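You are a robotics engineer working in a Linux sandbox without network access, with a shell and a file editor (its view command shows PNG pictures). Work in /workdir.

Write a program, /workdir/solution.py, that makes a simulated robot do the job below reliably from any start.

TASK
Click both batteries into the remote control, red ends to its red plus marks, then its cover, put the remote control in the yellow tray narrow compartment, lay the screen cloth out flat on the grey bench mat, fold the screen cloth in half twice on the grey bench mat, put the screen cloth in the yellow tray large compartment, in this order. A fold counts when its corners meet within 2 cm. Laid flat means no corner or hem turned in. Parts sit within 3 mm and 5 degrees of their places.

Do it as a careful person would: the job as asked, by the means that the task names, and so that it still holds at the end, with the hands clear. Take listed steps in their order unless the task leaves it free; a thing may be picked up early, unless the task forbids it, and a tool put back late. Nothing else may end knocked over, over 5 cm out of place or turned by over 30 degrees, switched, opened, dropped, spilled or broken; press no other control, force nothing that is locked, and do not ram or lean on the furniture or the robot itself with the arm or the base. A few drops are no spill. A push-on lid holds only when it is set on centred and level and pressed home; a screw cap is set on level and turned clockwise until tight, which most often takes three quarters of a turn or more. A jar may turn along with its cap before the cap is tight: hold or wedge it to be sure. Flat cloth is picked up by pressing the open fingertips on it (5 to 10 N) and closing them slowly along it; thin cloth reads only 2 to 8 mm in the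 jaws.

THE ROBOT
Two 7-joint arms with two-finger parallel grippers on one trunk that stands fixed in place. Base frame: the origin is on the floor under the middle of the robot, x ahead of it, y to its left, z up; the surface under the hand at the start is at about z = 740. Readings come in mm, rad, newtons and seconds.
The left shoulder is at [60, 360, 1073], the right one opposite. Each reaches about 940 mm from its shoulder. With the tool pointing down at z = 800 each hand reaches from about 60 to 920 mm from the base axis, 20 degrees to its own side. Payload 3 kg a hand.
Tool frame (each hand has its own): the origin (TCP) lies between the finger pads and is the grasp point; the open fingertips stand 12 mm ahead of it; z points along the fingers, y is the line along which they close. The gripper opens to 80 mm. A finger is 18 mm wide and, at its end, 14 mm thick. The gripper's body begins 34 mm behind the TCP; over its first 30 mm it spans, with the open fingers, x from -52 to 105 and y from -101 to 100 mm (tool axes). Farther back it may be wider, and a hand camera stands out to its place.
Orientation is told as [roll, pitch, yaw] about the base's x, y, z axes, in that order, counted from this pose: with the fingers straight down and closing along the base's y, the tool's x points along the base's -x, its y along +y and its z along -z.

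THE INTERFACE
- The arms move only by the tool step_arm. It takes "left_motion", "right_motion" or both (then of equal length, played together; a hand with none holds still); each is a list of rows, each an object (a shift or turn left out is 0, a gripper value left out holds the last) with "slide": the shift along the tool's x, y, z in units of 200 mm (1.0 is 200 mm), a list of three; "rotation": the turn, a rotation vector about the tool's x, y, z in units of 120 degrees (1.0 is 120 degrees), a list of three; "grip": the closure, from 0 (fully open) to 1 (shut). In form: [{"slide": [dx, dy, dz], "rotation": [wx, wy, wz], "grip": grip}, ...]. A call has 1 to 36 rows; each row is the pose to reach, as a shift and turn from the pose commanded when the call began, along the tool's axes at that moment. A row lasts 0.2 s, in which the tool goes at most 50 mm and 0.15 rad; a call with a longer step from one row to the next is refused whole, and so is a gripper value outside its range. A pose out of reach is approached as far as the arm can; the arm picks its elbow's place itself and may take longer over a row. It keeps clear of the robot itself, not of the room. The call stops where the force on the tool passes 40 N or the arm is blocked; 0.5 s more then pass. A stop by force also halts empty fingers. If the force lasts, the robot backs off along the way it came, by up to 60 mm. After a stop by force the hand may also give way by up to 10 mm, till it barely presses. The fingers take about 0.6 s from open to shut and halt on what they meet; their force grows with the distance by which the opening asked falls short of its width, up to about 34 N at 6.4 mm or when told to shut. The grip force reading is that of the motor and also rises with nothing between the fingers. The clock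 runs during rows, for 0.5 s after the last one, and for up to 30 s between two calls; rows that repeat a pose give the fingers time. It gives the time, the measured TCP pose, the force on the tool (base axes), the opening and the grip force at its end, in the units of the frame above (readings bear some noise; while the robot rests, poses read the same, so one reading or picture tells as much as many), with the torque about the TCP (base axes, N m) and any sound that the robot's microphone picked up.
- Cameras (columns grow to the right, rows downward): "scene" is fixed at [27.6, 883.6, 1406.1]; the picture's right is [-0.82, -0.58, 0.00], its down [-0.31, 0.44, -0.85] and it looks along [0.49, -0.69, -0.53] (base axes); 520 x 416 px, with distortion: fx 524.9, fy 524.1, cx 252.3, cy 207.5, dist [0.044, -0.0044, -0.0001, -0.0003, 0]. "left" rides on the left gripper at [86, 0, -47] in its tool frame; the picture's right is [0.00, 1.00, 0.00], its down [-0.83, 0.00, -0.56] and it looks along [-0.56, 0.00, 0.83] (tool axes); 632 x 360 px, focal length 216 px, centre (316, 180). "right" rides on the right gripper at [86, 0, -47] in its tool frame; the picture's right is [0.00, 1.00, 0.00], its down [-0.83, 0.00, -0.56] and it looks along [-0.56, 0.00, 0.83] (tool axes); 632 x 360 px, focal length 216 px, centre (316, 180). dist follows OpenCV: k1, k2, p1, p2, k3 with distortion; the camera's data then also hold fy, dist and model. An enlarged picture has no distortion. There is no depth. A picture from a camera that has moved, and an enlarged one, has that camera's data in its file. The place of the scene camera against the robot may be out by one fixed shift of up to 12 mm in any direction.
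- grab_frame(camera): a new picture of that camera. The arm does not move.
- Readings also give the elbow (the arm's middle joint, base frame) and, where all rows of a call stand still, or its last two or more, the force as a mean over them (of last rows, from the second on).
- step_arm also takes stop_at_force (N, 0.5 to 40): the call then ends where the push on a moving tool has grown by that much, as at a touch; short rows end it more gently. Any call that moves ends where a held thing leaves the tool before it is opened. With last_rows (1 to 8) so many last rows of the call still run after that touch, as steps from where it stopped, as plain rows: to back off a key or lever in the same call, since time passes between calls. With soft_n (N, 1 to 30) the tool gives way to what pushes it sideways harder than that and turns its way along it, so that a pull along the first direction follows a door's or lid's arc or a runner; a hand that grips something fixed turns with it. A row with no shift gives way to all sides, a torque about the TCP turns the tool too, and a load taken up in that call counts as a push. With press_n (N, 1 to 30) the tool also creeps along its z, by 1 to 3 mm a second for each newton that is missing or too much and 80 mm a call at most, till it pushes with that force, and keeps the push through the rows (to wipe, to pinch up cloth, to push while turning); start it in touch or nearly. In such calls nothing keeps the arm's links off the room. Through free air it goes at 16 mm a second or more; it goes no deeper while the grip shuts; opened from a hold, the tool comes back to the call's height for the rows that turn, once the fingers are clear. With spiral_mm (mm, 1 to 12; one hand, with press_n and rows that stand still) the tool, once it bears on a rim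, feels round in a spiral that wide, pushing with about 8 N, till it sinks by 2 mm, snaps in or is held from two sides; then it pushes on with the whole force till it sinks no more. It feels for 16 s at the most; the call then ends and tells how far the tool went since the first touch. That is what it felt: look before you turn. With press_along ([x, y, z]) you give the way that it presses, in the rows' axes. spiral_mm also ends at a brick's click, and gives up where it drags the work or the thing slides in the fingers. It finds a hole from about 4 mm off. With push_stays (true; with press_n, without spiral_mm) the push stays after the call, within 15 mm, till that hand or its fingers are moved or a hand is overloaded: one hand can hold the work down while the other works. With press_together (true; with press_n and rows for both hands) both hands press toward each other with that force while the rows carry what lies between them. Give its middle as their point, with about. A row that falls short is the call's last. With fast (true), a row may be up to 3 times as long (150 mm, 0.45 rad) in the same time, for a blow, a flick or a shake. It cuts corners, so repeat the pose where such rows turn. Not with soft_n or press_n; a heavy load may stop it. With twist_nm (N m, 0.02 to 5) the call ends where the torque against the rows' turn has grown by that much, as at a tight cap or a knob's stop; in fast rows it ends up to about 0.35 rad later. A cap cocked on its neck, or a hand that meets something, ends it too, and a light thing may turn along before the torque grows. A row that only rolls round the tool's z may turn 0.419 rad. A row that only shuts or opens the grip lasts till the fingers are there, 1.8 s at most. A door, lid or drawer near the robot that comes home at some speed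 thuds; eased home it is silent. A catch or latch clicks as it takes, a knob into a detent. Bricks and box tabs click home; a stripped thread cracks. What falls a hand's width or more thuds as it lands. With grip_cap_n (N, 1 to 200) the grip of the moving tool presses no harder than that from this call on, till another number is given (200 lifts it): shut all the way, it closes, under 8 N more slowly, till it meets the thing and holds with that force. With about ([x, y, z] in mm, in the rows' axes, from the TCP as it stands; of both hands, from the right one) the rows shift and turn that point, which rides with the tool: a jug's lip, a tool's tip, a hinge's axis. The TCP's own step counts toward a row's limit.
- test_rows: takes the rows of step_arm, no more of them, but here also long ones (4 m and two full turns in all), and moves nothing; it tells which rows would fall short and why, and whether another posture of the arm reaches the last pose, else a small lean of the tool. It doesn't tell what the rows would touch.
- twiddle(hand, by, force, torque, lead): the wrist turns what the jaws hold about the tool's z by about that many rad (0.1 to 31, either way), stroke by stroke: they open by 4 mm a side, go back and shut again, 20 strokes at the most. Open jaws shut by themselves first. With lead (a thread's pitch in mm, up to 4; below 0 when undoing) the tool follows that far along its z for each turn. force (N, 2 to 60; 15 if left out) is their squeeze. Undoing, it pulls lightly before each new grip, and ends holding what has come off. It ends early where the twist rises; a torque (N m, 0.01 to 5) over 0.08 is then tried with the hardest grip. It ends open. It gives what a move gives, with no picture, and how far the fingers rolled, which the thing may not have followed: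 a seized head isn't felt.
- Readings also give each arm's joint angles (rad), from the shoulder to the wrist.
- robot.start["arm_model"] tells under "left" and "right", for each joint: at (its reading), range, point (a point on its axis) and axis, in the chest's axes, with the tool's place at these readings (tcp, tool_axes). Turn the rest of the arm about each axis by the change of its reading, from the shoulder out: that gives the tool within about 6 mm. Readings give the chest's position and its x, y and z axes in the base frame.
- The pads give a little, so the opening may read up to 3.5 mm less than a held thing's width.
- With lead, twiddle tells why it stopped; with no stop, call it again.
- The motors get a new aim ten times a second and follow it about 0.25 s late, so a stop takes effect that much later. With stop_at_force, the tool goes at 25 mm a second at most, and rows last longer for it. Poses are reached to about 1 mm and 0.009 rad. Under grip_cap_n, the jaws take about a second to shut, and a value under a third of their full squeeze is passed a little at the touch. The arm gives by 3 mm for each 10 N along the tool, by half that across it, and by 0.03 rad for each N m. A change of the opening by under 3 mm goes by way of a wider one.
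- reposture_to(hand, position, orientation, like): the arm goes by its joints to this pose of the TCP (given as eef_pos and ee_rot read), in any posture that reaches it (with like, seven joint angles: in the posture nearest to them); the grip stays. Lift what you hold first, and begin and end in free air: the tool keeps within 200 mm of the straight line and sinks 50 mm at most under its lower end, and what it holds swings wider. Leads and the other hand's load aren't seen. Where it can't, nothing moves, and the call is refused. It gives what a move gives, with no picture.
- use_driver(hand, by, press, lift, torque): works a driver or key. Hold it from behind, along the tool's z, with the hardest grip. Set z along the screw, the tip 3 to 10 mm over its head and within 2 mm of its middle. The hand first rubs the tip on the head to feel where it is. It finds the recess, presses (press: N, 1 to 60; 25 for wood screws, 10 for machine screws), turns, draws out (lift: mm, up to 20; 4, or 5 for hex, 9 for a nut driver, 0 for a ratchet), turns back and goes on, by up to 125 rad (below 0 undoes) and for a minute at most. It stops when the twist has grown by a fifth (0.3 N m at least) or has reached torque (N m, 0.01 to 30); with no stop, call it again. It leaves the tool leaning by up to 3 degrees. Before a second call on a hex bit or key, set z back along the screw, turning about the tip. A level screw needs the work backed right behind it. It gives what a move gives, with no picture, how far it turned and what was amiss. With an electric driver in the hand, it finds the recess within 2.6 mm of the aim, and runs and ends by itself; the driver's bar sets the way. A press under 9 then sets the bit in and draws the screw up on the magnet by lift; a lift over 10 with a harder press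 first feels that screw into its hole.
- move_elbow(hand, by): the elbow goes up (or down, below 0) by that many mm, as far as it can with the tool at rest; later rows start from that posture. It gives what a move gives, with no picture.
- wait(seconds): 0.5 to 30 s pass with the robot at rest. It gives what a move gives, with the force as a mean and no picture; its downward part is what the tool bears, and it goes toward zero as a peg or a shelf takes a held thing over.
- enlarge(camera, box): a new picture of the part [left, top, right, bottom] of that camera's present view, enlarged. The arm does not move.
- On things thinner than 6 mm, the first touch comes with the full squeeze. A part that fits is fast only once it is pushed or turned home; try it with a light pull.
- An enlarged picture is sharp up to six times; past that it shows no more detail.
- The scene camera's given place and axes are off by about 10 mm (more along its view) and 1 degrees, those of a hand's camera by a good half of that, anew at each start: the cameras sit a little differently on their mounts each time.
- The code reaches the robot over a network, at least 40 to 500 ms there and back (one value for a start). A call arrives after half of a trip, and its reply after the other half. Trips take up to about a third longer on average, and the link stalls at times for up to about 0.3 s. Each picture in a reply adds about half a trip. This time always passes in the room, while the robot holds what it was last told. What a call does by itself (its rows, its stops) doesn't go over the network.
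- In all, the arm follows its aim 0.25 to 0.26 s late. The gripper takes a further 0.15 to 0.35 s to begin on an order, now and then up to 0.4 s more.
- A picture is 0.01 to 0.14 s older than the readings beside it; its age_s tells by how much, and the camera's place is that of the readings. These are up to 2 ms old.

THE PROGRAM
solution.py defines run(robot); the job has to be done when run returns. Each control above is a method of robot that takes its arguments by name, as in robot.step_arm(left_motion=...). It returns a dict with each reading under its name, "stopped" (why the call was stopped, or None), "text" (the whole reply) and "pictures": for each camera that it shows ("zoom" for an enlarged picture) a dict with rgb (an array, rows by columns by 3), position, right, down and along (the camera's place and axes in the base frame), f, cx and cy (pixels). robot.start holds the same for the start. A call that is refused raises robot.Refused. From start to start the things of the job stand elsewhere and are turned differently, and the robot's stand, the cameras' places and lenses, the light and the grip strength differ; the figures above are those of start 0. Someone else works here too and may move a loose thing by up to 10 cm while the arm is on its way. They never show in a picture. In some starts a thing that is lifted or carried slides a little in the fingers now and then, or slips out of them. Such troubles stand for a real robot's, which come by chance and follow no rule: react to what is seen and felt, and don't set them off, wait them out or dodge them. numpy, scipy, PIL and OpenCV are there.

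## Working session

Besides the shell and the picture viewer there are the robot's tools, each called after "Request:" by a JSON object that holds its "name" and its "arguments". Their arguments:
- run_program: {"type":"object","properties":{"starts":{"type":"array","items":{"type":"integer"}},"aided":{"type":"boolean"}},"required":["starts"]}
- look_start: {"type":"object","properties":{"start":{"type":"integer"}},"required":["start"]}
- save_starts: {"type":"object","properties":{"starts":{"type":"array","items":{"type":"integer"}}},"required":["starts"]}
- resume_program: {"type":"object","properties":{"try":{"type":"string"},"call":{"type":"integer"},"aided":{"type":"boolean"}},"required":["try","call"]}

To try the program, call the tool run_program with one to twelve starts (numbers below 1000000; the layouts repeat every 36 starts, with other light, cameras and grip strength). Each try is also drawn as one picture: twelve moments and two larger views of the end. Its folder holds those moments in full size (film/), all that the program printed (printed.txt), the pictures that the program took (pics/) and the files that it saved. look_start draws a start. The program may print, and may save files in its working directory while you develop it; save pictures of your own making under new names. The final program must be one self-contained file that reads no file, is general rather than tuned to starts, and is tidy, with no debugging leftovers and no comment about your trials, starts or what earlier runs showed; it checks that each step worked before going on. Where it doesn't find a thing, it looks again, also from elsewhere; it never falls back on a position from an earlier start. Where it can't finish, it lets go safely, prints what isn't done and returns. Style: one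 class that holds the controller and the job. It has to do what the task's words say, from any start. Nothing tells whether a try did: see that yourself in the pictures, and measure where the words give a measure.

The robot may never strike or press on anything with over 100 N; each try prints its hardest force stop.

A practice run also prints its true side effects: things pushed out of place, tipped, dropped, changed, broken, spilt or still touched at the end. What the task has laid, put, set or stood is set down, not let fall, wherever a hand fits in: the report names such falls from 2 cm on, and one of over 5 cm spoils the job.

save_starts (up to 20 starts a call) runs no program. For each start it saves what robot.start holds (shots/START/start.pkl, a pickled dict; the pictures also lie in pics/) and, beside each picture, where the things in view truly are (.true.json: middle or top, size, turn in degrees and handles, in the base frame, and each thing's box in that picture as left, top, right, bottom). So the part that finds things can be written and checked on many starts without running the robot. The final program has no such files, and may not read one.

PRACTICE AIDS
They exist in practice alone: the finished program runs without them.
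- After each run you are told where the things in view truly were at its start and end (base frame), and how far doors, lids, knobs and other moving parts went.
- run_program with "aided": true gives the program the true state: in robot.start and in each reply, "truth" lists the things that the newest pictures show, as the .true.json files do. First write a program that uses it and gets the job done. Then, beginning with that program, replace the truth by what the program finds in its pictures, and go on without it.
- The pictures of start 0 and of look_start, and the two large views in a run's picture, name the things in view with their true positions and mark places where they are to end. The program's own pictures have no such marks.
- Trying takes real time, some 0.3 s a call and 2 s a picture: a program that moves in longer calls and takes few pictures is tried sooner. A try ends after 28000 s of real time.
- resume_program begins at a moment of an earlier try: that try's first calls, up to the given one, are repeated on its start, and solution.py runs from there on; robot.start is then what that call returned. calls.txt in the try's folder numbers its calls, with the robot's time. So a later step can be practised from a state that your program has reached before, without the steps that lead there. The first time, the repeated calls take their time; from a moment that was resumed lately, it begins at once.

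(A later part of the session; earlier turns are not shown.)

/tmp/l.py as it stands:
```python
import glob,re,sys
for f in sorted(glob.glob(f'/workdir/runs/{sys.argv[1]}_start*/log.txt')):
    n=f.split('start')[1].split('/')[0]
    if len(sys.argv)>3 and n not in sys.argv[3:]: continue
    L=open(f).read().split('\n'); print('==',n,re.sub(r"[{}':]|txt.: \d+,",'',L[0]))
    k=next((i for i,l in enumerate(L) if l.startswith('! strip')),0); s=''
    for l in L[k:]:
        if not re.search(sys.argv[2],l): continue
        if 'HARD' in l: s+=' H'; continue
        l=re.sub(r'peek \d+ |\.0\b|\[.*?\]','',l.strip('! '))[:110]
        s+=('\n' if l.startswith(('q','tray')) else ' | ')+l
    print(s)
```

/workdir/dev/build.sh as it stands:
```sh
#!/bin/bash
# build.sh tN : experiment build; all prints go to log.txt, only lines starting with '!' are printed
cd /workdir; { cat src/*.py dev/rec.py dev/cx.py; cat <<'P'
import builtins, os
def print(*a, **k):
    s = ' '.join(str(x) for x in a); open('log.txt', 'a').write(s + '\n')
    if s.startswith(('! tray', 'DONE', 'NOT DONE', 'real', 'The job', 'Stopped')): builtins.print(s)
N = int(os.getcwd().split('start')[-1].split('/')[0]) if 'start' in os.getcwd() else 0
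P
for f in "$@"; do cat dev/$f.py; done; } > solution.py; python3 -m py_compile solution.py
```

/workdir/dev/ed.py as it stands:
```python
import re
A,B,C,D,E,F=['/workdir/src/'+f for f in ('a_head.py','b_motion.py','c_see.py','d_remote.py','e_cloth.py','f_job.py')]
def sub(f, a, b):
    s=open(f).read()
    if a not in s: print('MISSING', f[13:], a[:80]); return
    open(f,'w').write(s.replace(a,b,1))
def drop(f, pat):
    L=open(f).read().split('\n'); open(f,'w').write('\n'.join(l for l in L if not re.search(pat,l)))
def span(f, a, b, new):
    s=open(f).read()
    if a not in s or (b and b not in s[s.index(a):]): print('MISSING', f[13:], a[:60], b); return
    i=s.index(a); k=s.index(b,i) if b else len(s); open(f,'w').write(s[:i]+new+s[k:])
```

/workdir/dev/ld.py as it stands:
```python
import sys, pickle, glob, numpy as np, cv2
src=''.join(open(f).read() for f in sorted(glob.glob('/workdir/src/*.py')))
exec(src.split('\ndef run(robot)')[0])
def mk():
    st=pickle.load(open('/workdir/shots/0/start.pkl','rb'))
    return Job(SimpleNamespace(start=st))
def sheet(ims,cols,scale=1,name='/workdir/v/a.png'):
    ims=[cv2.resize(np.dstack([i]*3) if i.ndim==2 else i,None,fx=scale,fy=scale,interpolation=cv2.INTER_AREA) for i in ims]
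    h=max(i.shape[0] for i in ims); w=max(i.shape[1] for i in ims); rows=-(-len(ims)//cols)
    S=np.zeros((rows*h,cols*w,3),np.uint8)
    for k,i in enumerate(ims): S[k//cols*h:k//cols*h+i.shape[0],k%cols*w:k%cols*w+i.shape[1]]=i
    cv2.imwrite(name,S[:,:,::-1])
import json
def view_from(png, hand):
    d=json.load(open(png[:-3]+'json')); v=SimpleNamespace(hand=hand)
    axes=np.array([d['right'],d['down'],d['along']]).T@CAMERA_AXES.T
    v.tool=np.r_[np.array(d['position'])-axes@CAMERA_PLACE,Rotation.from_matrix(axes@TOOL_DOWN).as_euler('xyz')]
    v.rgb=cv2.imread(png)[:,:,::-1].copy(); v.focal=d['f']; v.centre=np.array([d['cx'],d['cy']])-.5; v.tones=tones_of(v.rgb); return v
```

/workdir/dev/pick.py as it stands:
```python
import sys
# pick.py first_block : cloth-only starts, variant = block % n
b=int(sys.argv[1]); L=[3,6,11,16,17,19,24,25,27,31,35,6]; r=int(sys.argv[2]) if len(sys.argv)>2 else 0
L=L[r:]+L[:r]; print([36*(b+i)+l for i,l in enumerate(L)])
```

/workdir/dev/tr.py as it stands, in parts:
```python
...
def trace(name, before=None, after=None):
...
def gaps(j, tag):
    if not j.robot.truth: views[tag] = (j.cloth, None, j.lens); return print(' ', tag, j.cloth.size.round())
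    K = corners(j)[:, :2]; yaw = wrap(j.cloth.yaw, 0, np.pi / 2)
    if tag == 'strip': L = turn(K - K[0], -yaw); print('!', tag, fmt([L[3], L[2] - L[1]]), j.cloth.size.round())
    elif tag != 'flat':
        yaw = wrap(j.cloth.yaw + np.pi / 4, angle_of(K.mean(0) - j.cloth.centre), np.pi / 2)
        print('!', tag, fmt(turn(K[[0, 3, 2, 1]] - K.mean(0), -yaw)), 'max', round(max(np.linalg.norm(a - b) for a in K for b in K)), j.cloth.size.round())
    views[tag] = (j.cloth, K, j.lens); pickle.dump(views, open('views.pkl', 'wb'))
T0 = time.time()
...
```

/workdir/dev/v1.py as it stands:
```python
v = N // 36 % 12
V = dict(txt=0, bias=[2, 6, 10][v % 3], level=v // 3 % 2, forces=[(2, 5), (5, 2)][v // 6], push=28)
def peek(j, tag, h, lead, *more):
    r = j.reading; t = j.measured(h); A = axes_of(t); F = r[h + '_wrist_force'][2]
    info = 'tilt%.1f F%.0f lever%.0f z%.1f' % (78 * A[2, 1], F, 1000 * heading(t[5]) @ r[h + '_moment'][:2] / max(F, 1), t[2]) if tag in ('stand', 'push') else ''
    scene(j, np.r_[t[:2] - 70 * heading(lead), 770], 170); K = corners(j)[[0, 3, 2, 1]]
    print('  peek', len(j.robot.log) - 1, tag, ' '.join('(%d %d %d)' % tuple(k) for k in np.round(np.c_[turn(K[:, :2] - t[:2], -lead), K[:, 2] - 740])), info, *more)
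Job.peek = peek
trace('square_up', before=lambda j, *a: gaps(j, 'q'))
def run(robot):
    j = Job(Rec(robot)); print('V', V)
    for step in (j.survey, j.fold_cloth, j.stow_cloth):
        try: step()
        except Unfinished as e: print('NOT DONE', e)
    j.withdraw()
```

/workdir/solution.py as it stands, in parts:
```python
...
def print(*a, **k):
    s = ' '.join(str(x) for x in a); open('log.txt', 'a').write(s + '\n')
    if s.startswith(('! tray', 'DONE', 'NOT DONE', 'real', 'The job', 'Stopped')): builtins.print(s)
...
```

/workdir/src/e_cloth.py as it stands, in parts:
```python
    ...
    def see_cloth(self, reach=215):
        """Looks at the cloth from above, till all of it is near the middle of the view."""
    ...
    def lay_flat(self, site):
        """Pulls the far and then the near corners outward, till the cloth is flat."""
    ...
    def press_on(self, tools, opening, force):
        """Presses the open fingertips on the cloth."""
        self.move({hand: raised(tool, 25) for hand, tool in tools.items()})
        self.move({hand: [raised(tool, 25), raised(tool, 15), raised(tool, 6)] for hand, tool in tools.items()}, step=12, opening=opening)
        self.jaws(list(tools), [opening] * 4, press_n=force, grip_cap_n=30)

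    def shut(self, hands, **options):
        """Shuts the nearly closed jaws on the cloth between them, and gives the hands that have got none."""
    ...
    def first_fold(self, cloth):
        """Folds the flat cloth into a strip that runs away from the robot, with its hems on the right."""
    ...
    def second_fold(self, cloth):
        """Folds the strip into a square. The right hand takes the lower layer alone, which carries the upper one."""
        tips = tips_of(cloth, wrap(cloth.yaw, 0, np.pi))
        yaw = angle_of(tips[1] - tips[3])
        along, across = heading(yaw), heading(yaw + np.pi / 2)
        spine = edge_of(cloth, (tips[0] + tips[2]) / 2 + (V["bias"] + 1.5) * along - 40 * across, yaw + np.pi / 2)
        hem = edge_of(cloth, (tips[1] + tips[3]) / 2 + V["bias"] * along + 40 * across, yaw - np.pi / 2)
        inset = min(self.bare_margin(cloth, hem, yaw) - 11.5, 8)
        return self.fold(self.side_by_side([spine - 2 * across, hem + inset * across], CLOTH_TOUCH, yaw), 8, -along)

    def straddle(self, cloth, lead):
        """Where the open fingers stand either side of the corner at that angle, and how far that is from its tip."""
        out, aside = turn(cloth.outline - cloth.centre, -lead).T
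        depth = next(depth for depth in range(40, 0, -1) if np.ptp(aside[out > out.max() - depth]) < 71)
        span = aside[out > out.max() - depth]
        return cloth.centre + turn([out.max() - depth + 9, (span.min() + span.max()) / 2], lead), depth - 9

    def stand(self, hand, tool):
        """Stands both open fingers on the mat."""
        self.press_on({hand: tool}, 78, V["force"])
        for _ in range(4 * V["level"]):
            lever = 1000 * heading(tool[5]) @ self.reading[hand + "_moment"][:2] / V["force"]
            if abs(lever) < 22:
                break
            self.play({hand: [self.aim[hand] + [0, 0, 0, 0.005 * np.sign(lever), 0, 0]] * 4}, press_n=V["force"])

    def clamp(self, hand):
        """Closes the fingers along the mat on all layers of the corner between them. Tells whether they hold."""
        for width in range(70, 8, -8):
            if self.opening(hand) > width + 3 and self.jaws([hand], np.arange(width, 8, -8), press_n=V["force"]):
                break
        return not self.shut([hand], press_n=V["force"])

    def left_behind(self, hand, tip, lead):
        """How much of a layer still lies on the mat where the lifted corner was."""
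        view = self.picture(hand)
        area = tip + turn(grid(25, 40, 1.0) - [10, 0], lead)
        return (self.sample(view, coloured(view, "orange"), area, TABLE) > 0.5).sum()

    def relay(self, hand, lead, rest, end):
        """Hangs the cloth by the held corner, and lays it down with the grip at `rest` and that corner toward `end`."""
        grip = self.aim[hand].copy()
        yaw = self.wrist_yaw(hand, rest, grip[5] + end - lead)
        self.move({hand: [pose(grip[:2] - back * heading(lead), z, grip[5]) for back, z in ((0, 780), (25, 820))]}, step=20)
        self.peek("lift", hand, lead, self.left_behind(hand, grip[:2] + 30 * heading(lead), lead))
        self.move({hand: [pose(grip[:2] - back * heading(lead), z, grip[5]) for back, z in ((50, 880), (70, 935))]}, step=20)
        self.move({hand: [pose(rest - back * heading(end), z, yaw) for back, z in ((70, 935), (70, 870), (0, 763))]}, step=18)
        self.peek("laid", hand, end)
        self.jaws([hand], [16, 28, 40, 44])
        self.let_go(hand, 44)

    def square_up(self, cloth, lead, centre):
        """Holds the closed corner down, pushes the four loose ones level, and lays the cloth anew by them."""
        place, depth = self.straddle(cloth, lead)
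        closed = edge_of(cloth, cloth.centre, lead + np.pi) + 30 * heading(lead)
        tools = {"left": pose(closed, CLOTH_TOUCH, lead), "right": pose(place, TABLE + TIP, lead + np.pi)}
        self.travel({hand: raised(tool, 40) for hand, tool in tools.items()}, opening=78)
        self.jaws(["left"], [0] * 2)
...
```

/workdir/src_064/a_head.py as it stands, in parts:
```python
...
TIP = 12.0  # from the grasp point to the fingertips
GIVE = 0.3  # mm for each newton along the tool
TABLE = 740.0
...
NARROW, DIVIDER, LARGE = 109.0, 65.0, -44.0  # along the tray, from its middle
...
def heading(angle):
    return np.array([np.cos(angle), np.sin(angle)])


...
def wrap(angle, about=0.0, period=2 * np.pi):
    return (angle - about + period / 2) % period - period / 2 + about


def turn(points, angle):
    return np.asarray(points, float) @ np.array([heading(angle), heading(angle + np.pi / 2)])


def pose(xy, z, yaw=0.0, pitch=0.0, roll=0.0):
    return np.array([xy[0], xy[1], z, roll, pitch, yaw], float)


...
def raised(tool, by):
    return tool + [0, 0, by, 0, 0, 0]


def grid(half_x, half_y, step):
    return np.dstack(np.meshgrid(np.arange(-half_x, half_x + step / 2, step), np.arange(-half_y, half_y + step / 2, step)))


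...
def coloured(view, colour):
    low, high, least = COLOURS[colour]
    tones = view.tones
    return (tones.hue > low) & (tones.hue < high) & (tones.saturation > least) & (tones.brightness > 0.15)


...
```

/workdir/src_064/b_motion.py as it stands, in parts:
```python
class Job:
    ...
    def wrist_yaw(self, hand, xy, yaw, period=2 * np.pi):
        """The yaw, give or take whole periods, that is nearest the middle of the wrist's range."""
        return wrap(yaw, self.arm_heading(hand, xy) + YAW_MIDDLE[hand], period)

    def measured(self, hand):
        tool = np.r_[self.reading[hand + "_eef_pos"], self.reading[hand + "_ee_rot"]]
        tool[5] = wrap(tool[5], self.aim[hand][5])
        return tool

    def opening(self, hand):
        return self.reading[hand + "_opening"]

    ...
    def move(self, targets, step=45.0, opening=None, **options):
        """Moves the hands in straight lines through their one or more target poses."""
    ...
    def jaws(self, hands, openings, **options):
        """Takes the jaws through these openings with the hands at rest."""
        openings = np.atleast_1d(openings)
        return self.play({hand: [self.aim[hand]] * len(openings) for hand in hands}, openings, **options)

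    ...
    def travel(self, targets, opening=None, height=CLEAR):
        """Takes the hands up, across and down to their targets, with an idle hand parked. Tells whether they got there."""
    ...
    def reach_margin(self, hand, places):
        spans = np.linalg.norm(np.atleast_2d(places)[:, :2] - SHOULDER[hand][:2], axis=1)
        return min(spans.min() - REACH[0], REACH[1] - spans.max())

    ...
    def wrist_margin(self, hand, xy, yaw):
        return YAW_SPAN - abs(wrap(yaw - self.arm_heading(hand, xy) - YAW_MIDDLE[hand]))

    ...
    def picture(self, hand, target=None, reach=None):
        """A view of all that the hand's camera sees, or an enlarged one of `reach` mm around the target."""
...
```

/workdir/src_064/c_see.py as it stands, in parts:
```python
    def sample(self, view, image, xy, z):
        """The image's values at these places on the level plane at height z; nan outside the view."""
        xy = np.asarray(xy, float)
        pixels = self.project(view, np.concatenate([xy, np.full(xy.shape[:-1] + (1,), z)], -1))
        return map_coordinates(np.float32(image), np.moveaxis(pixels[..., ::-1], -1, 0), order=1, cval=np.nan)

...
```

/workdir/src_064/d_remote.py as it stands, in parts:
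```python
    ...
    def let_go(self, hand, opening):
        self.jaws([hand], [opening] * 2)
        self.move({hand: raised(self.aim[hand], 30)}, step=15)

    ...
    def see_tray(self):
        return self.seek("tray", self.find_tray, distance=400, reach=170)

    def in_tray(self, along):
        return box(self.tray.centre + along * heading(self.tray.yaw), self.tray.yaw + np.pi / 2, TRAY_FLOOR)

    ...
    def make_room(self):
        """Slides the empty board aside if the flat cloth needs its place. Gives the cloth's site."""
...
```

```bash
cd /workdir && grep -a -h HARD runs/065_start{3459,3498,3696,3858}/log.txt | cut -c1-170 | head -30; sed -n '100,112p' runs/065_start3459/calls.txt | cut -c1-220; diff <(sed -n '/def press_on/,/def first_fold/p' src_061/e_cloth.py) <(sed -n '/def press_on/,/def first_fold/p' src/e_cloth.py)
```

```text
  HARD 112 {'right_motion': 8, 'press_n': 2} stopped in row 8 (right hand): [[0.8, 0.3, 0.9]] 
  HARD 140 {'right_motion': 6, 'press_n': 5} stopped in row 6 (right hand): [[-1.3, 0.2, 1.0]] 
  HARD 142 {'right_motion': 8, 'press_n': 5} stopped in row 5 (right hand): [[-1.4, -0.6, 1.9]] 
  HARD 169 {'left_motion': 8, 'press_n': 5} stopped in row 4 (left hand):  [[-0.4, 0.4, 1.2]] 
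  HARD 171 {'left_motion': 6, 'press_n': 5} stopped in row 1 (left hand):  [[0.3, 0.9, -0.1]] 
  HARD 115 {'right_motion': 8, 'press_n': 2} stopped in row 1 (right hand): [[0.2, 0.0, 1.0]] 
  HARD 116 {'right_motion': 7, 'press_n': 2} stopped in row 7 (right hand): [[-0.6, -0.1, 1.0]] 
  HARD 119 {'right_motion': 6, 'press_n': 2} stopped in row 1 (right hand): [[0.2, 0.5, 1.1]] 
  HARD 147 {'right_motion': 6, 'press_n': 5} stopped in row 5 (right hand): [[-0.4, 1.0, 0.9]] 
  HARD 149 {'right_motion': 8, 'press_n': 5} stopped in row 5 (right hand): [[-0.1, -0.4, 1.3]] 
  HARD 150 {'right_motion': 3, 'press_n': 5} stopped in row 1 (right hand): [[-0.3, -0.3, 0.0]] 
  HARD 151 {'right_motion': 2, 'press_n': 5} stopped in row 1 (right hand): [[0.6, -0.2, 0.7]] 
  HARD 152 {'right_motion': 1, 'press_n': 5} stopped in row 1 (right hand): [[0.1, -0.9, 0.3]] 
  HARD 177 {'left_motion': 8, 'press_n': 5} stopped in row 3 (left hand):  [[-0.2, 0.0, 0.2]] 
  HARD 179 {'left_motion': 6, 'press_n': 5} stopped in row 1 (left hand):  [[0.1, 2.0, 2.1]] 
  HARD 181 {'left_motion': 6, 'press_n': 5} stopped in row 1 (left hand):  [[0.8, -0.2, 1.1]] 
  HARD 109 {'right_motion': 6, 'press_n': 5} stopped in row 6 (right hand): [[-0.1, -0.1, 0.6]] 
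  HARD 111 {'right_motion': 8, 'press_n': 5} stopped in row 3 (right hand): [[-0.3, -1.3, 0.2]] 
  HARD 112 {'right_motion': 5, 'press_n': 5} stopped in row 1 (right hand): [[0.1, -0.2, 0.8]] 
  HARD 113 {'right_motion': 4, 'press_n': 5} stopped in row 1 (right hand): [[0.1, -0.1, 0.2]] 
  HARD 145 {'right_motion': 6, 'press_n': 2} stopped in row 1 (right hand): [[0.2, -0.5, 0.4]] 
  HARD 147 {'left_motion': 5} stopped in row 5 (right hand): [[-0.1, 0.2, -0.1]] 
  HARD 116 {'right_motion': 6, 'press_n': 5} stopped in row 5 (right hand): [[-0.7, -0.2, -0.3]] 
  HARD 118 {'right_motion': 8, 'press_n': 5} stopped in row 5 (right hand): [[-0.3, 0.4, 0.7]] 
  HARD 119 {'right_motion': 3, 'press_n': 5} stopped in row 2 (right hand): [[1.3, 0.3, 1.3]] 
  HARD 120 {'right_motion': 1, 'press_n': 5} stopped in row 1 (right hand): [[-0.7, 0.2, 1.0]] 
  HARD 123 {'right_motion': 6, 'press_n': 5} stopped in row 1 (right hand): [[-0.3, -0.9, 1.2]] 
  HARD 154 {'right_motion': 8, 'press_n': 2} stopped in row 5 (right hand): [[-0.4, -0.5, 1.5]] 
  HARD 155 {'right_motion': 3, 'press_n': 2} stopped in row 2 (right hand): [[0.1, -0.5, 0.5]] 
  HARD 185 {'left_motion': 8, 'press_n': 2} stopped in row 8 (left hand):  [[0.1, 0.5, 0.7]] 
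100 181.7 s step_arm
101 184.9 s step_arm
102 185.7 s step_arm
103 186.9 s step_arm
104 188.3 s step_arm
105 189.2 s step_arm
106 190.4 s step_arm
107 191.8 s step_arm
108 191.8 s grab_frame
109 192.0 s enlarge
110 193.9 s step_arm
111 194.0 s enlarge
112 209.5 s step_arm
```

```bash
cd /workdir && cat dev/rect.py
python3 dev/rect.py 061 q 120 1960 2043 2164 2229 2286 2306
```

```text
import sys; sys.path.insert(0,'/workdir/dev')
exec(open('/workdir/dev/ld.py').read())
run,tag=sys.argv[1],sys.argv[2]; half=int(sys.argv[3]); ims=[]
for n in sys.argv[4:]:
    v=pickle.load(open(f'/workdir/runs/{run}_start{n}/views.pkl','rb'))
    if tag not in v: continue
    c,K,lens=v[tag]; j=mk(); j.lens=lens
    st=half/200; yaw=wrap(c.yaw,0,np.pi/2)
    g=grid(half,half,st)[::-1,::-1].transpose(1,0,2)
    P=c.centre+turn(g,yaw)
    im=np.dstack([np.nan_to_num(j.sample(c.view,c.view.rgb[...,k],P,c.z)) for k in range(3)])
    m=np.median(im[150:250,150:250,0]); im=np.uint8(np.clip((im-0.45*m)*200/(0.55*m),0,255)) if 0 else np.uint8(np.clip(im*200/m,0,255)); im=im.copy()
    for i,k in enumerate(K):
        l=turn(k-c.centre,-yaw); p=(int(200-l[1]/st),int(200-l[0]/st)); cv2.circle(im,p,2,(0,0,255),-1); cv2.putText(im,str(i),(p[0]+3,p[1]-3),0,0.4,(255,255,255),1)
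    cv2.putText(im,n,(3,14),0,0.5,(255,255,0),1); ims.append(im)
sheet(ims,4)
```

View /workdir/v/a.png

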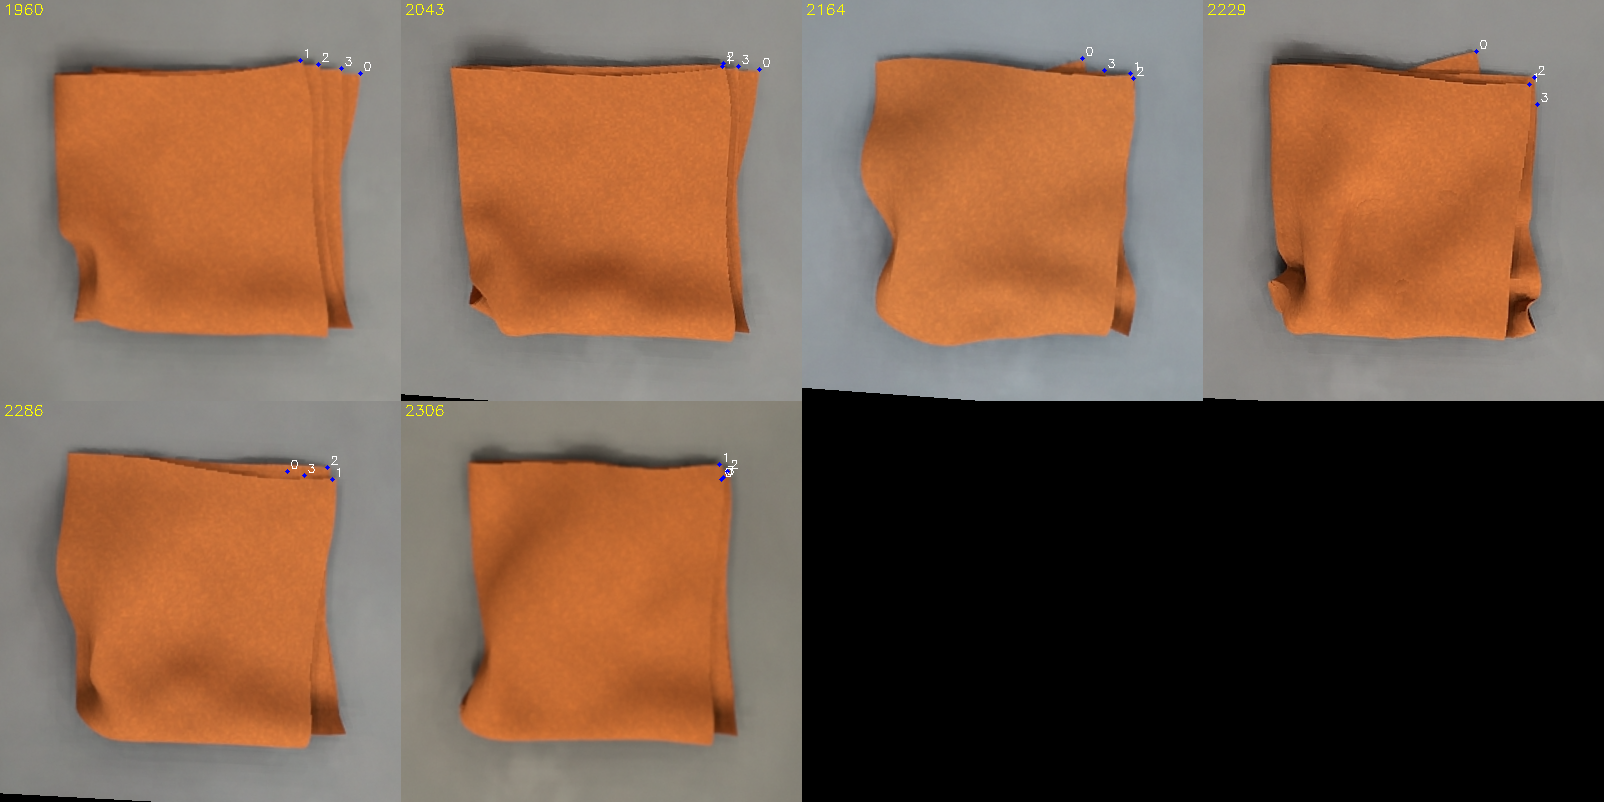

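```bash
cd /workdir && python3 /tmp/l.py 065 'peek.*lift' | sed 's/([^)]*)//g; s/lift *//g; s/V.*//' | tr '\n' ' '; cat > /tmp/e.py <<'P'
exec(open('/workdir/dev/ed.py').read())
sub(E,'(V["bias"] + 1.5) * along','V["spine"] * along')
sub(E,'V["bias"] * along','V["hem"] * along')
span(E,'    def stand(',None,'''    def stand(self, hand, tool):
        """Stands the open fingers just clear of the surface."""
        self.travel({hand: raised(tool, 35)}, opening=78)
        self.press_on({hand: tool}, 78, 5)
        floor = self.measured(hand)[2]
        self.move({hand: raised(self.aim[hand], GIVE * self.reading[hand + "_wrist_force"][2] + V["hover"])})
        print("  hover", V["hover"], round(floor, 1), round(self.measured(hand)[2] - floor, 1))

    def left_behind(self, hand, tip, lead):
        """How much of a layer still lies on the mat where the lifted corner was."""
        view = self.picture(hand)
        area = tip + turn(grid(25, 40, 1.0) - [10, 0], lead)
        return (self.sample(view, coloured(view, "orange"), area, TABLE) > 0.5).sum()

    def carry_cloth(self, cloth, lead, goal):
        """Clamps the four loose corners together, hangs the cloth by them, and lays it along a diagonal of the goal."""
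        def merit(end):
            places = goal.centre + np.outer([20, 95], heading(end))
            wrist = min(self.wrist_margin(hand, place, grip[5] + end - lead) for place in places)
            return min(self.reach_margin(hand, places), 200 * wrist - 20, 40) - abs(wrap(end - lead))

        hand = "left"
        place, depth = self.straddle(cloth, lead)
        grip = pose(place, TABLE + TIP, self.wrist_yaw(hand, place, lead, np.pi))
        self.stand(hand, grip)
        self.peek("stand", hand, lead)
        self.jaws([hand], np.arange(78 - V["pace"], 8, -V["pace"]))
        self.shut([hand])
        end = max(goal.yaw + np.pi / 4 + np.arange(4) * np.pi / 2, key=merit)
        rest = goal.centre + (113 - depth) * heading(end)
        yaw = self.wrist_yaw(hand, rest, grip[5] + end - lead)
        self.move({hand: [pose(place - back * heading(lead), z, grip[5]) for back, z in ((0, 780), (25, 820))]}, step=20)
        self.peek("lift", hand, lead, self.left_behind(hand, place + 30 * heading(lead), lead), round(np.degrees(wrap(grip[5] - lead))))
        self.move({hand: [pose(place - back * heading(lead), z, grip[5]) for back, z in ((50, 880), (70, 935))]}, step=20)
        self.move({hand: [pose(rest - back * heading(end), z, yaw) for back, z in ((70, 935), (70, 870), (0, 763))]}, step=18)
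        self.peek("laid", hand, end, self.opening(hand))
        self.jaws([hand], [16, 28, 40, 44])
        self.let_go(hand, 44)
        self.cloth, self.lead = goal, end

    def fold_cloth(self):
        site = self.make_room()
        self.first_fold(self.lay_flat(site))
        strip = self.see_cloth()
        self.second_fold(strip)
        self.lead = wrap(strip.yaw, 0, np.pi) - np.pi / 4
        for cycle in range(2):
            cloth = self.see_cloth(140)
            self.carry_cloth(cloth, wrap(cloth.yaw + np.pi / 4, self.lead, np.pi / 2), site)

    def stow_cloth(self):
        self.see_tray()
        cloth = self.see_cloth(140)
        self.carry_cloth(cloth, wrap(cloth.yaw + np.pi / 4, self.lead, np.pi / 2), self.in_tray(LARGE))
        self.see_cloth(140)
''')
P
python3 /tmp/e.py
python3 - <<'P'
s=open('/workdir/dev/v1.py').read()
s=s.replace("V = dict(txt=0, bias=[2, 6, 10][v % 3], level=v // 3 % 2, forces=[(2, 5), (5, 2)][v // 6], push=28)","V = dict(txt=0, spine=7, hem=3.5, hover=[0.3, 0.9, 1.5][v % 3], pace=[8, 16][v // 3 % 2])")
s=s.replace("trace('square_up', before=lambda j, *a: gaps(j, 'q'))\n","").replace("if tag in ('stand', 'push')","if 0")
open('/workdir/dev/v2.py','w').write(s)
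s=open('/workdir/dev/tr.py').read()
s=s.replace("views[tag] = (j.cloth, K, j.lens);","views[tag + str(sum(t.startswith(tag) for t in views) or '')] = (j.cloth, K, j.lens);")
open('/workdir/dev/tr.py','w').write(s)
P
dev/build.sh tr v2; python3 dev/pick.py 108 3
```

```text
== 3459   | 0 | 0 | 4131 == 3498   | 0 | 0 | 4131 == 3539   | 0 | 0 | 4131 == 3580   | 0 | 0 | 4131 == 3617   | 0 | 0 | 4131 == 3655   | 0 | 0 | 4131 == 3696   | 0 | 0 | 4131 == 3733   | 0 | 0 | 4131 == 3771   | 0 | 0 | 4131 == 3811   | 0 | 0 | 4131 == 3851   | 0 | 0 | 4131 == 3858   | 0 | 0 | 4131 [3904, 3941, 3979, 4020, 4057, 4095, 4135, 4175, 4182, 4215, 4254, 4295]
```

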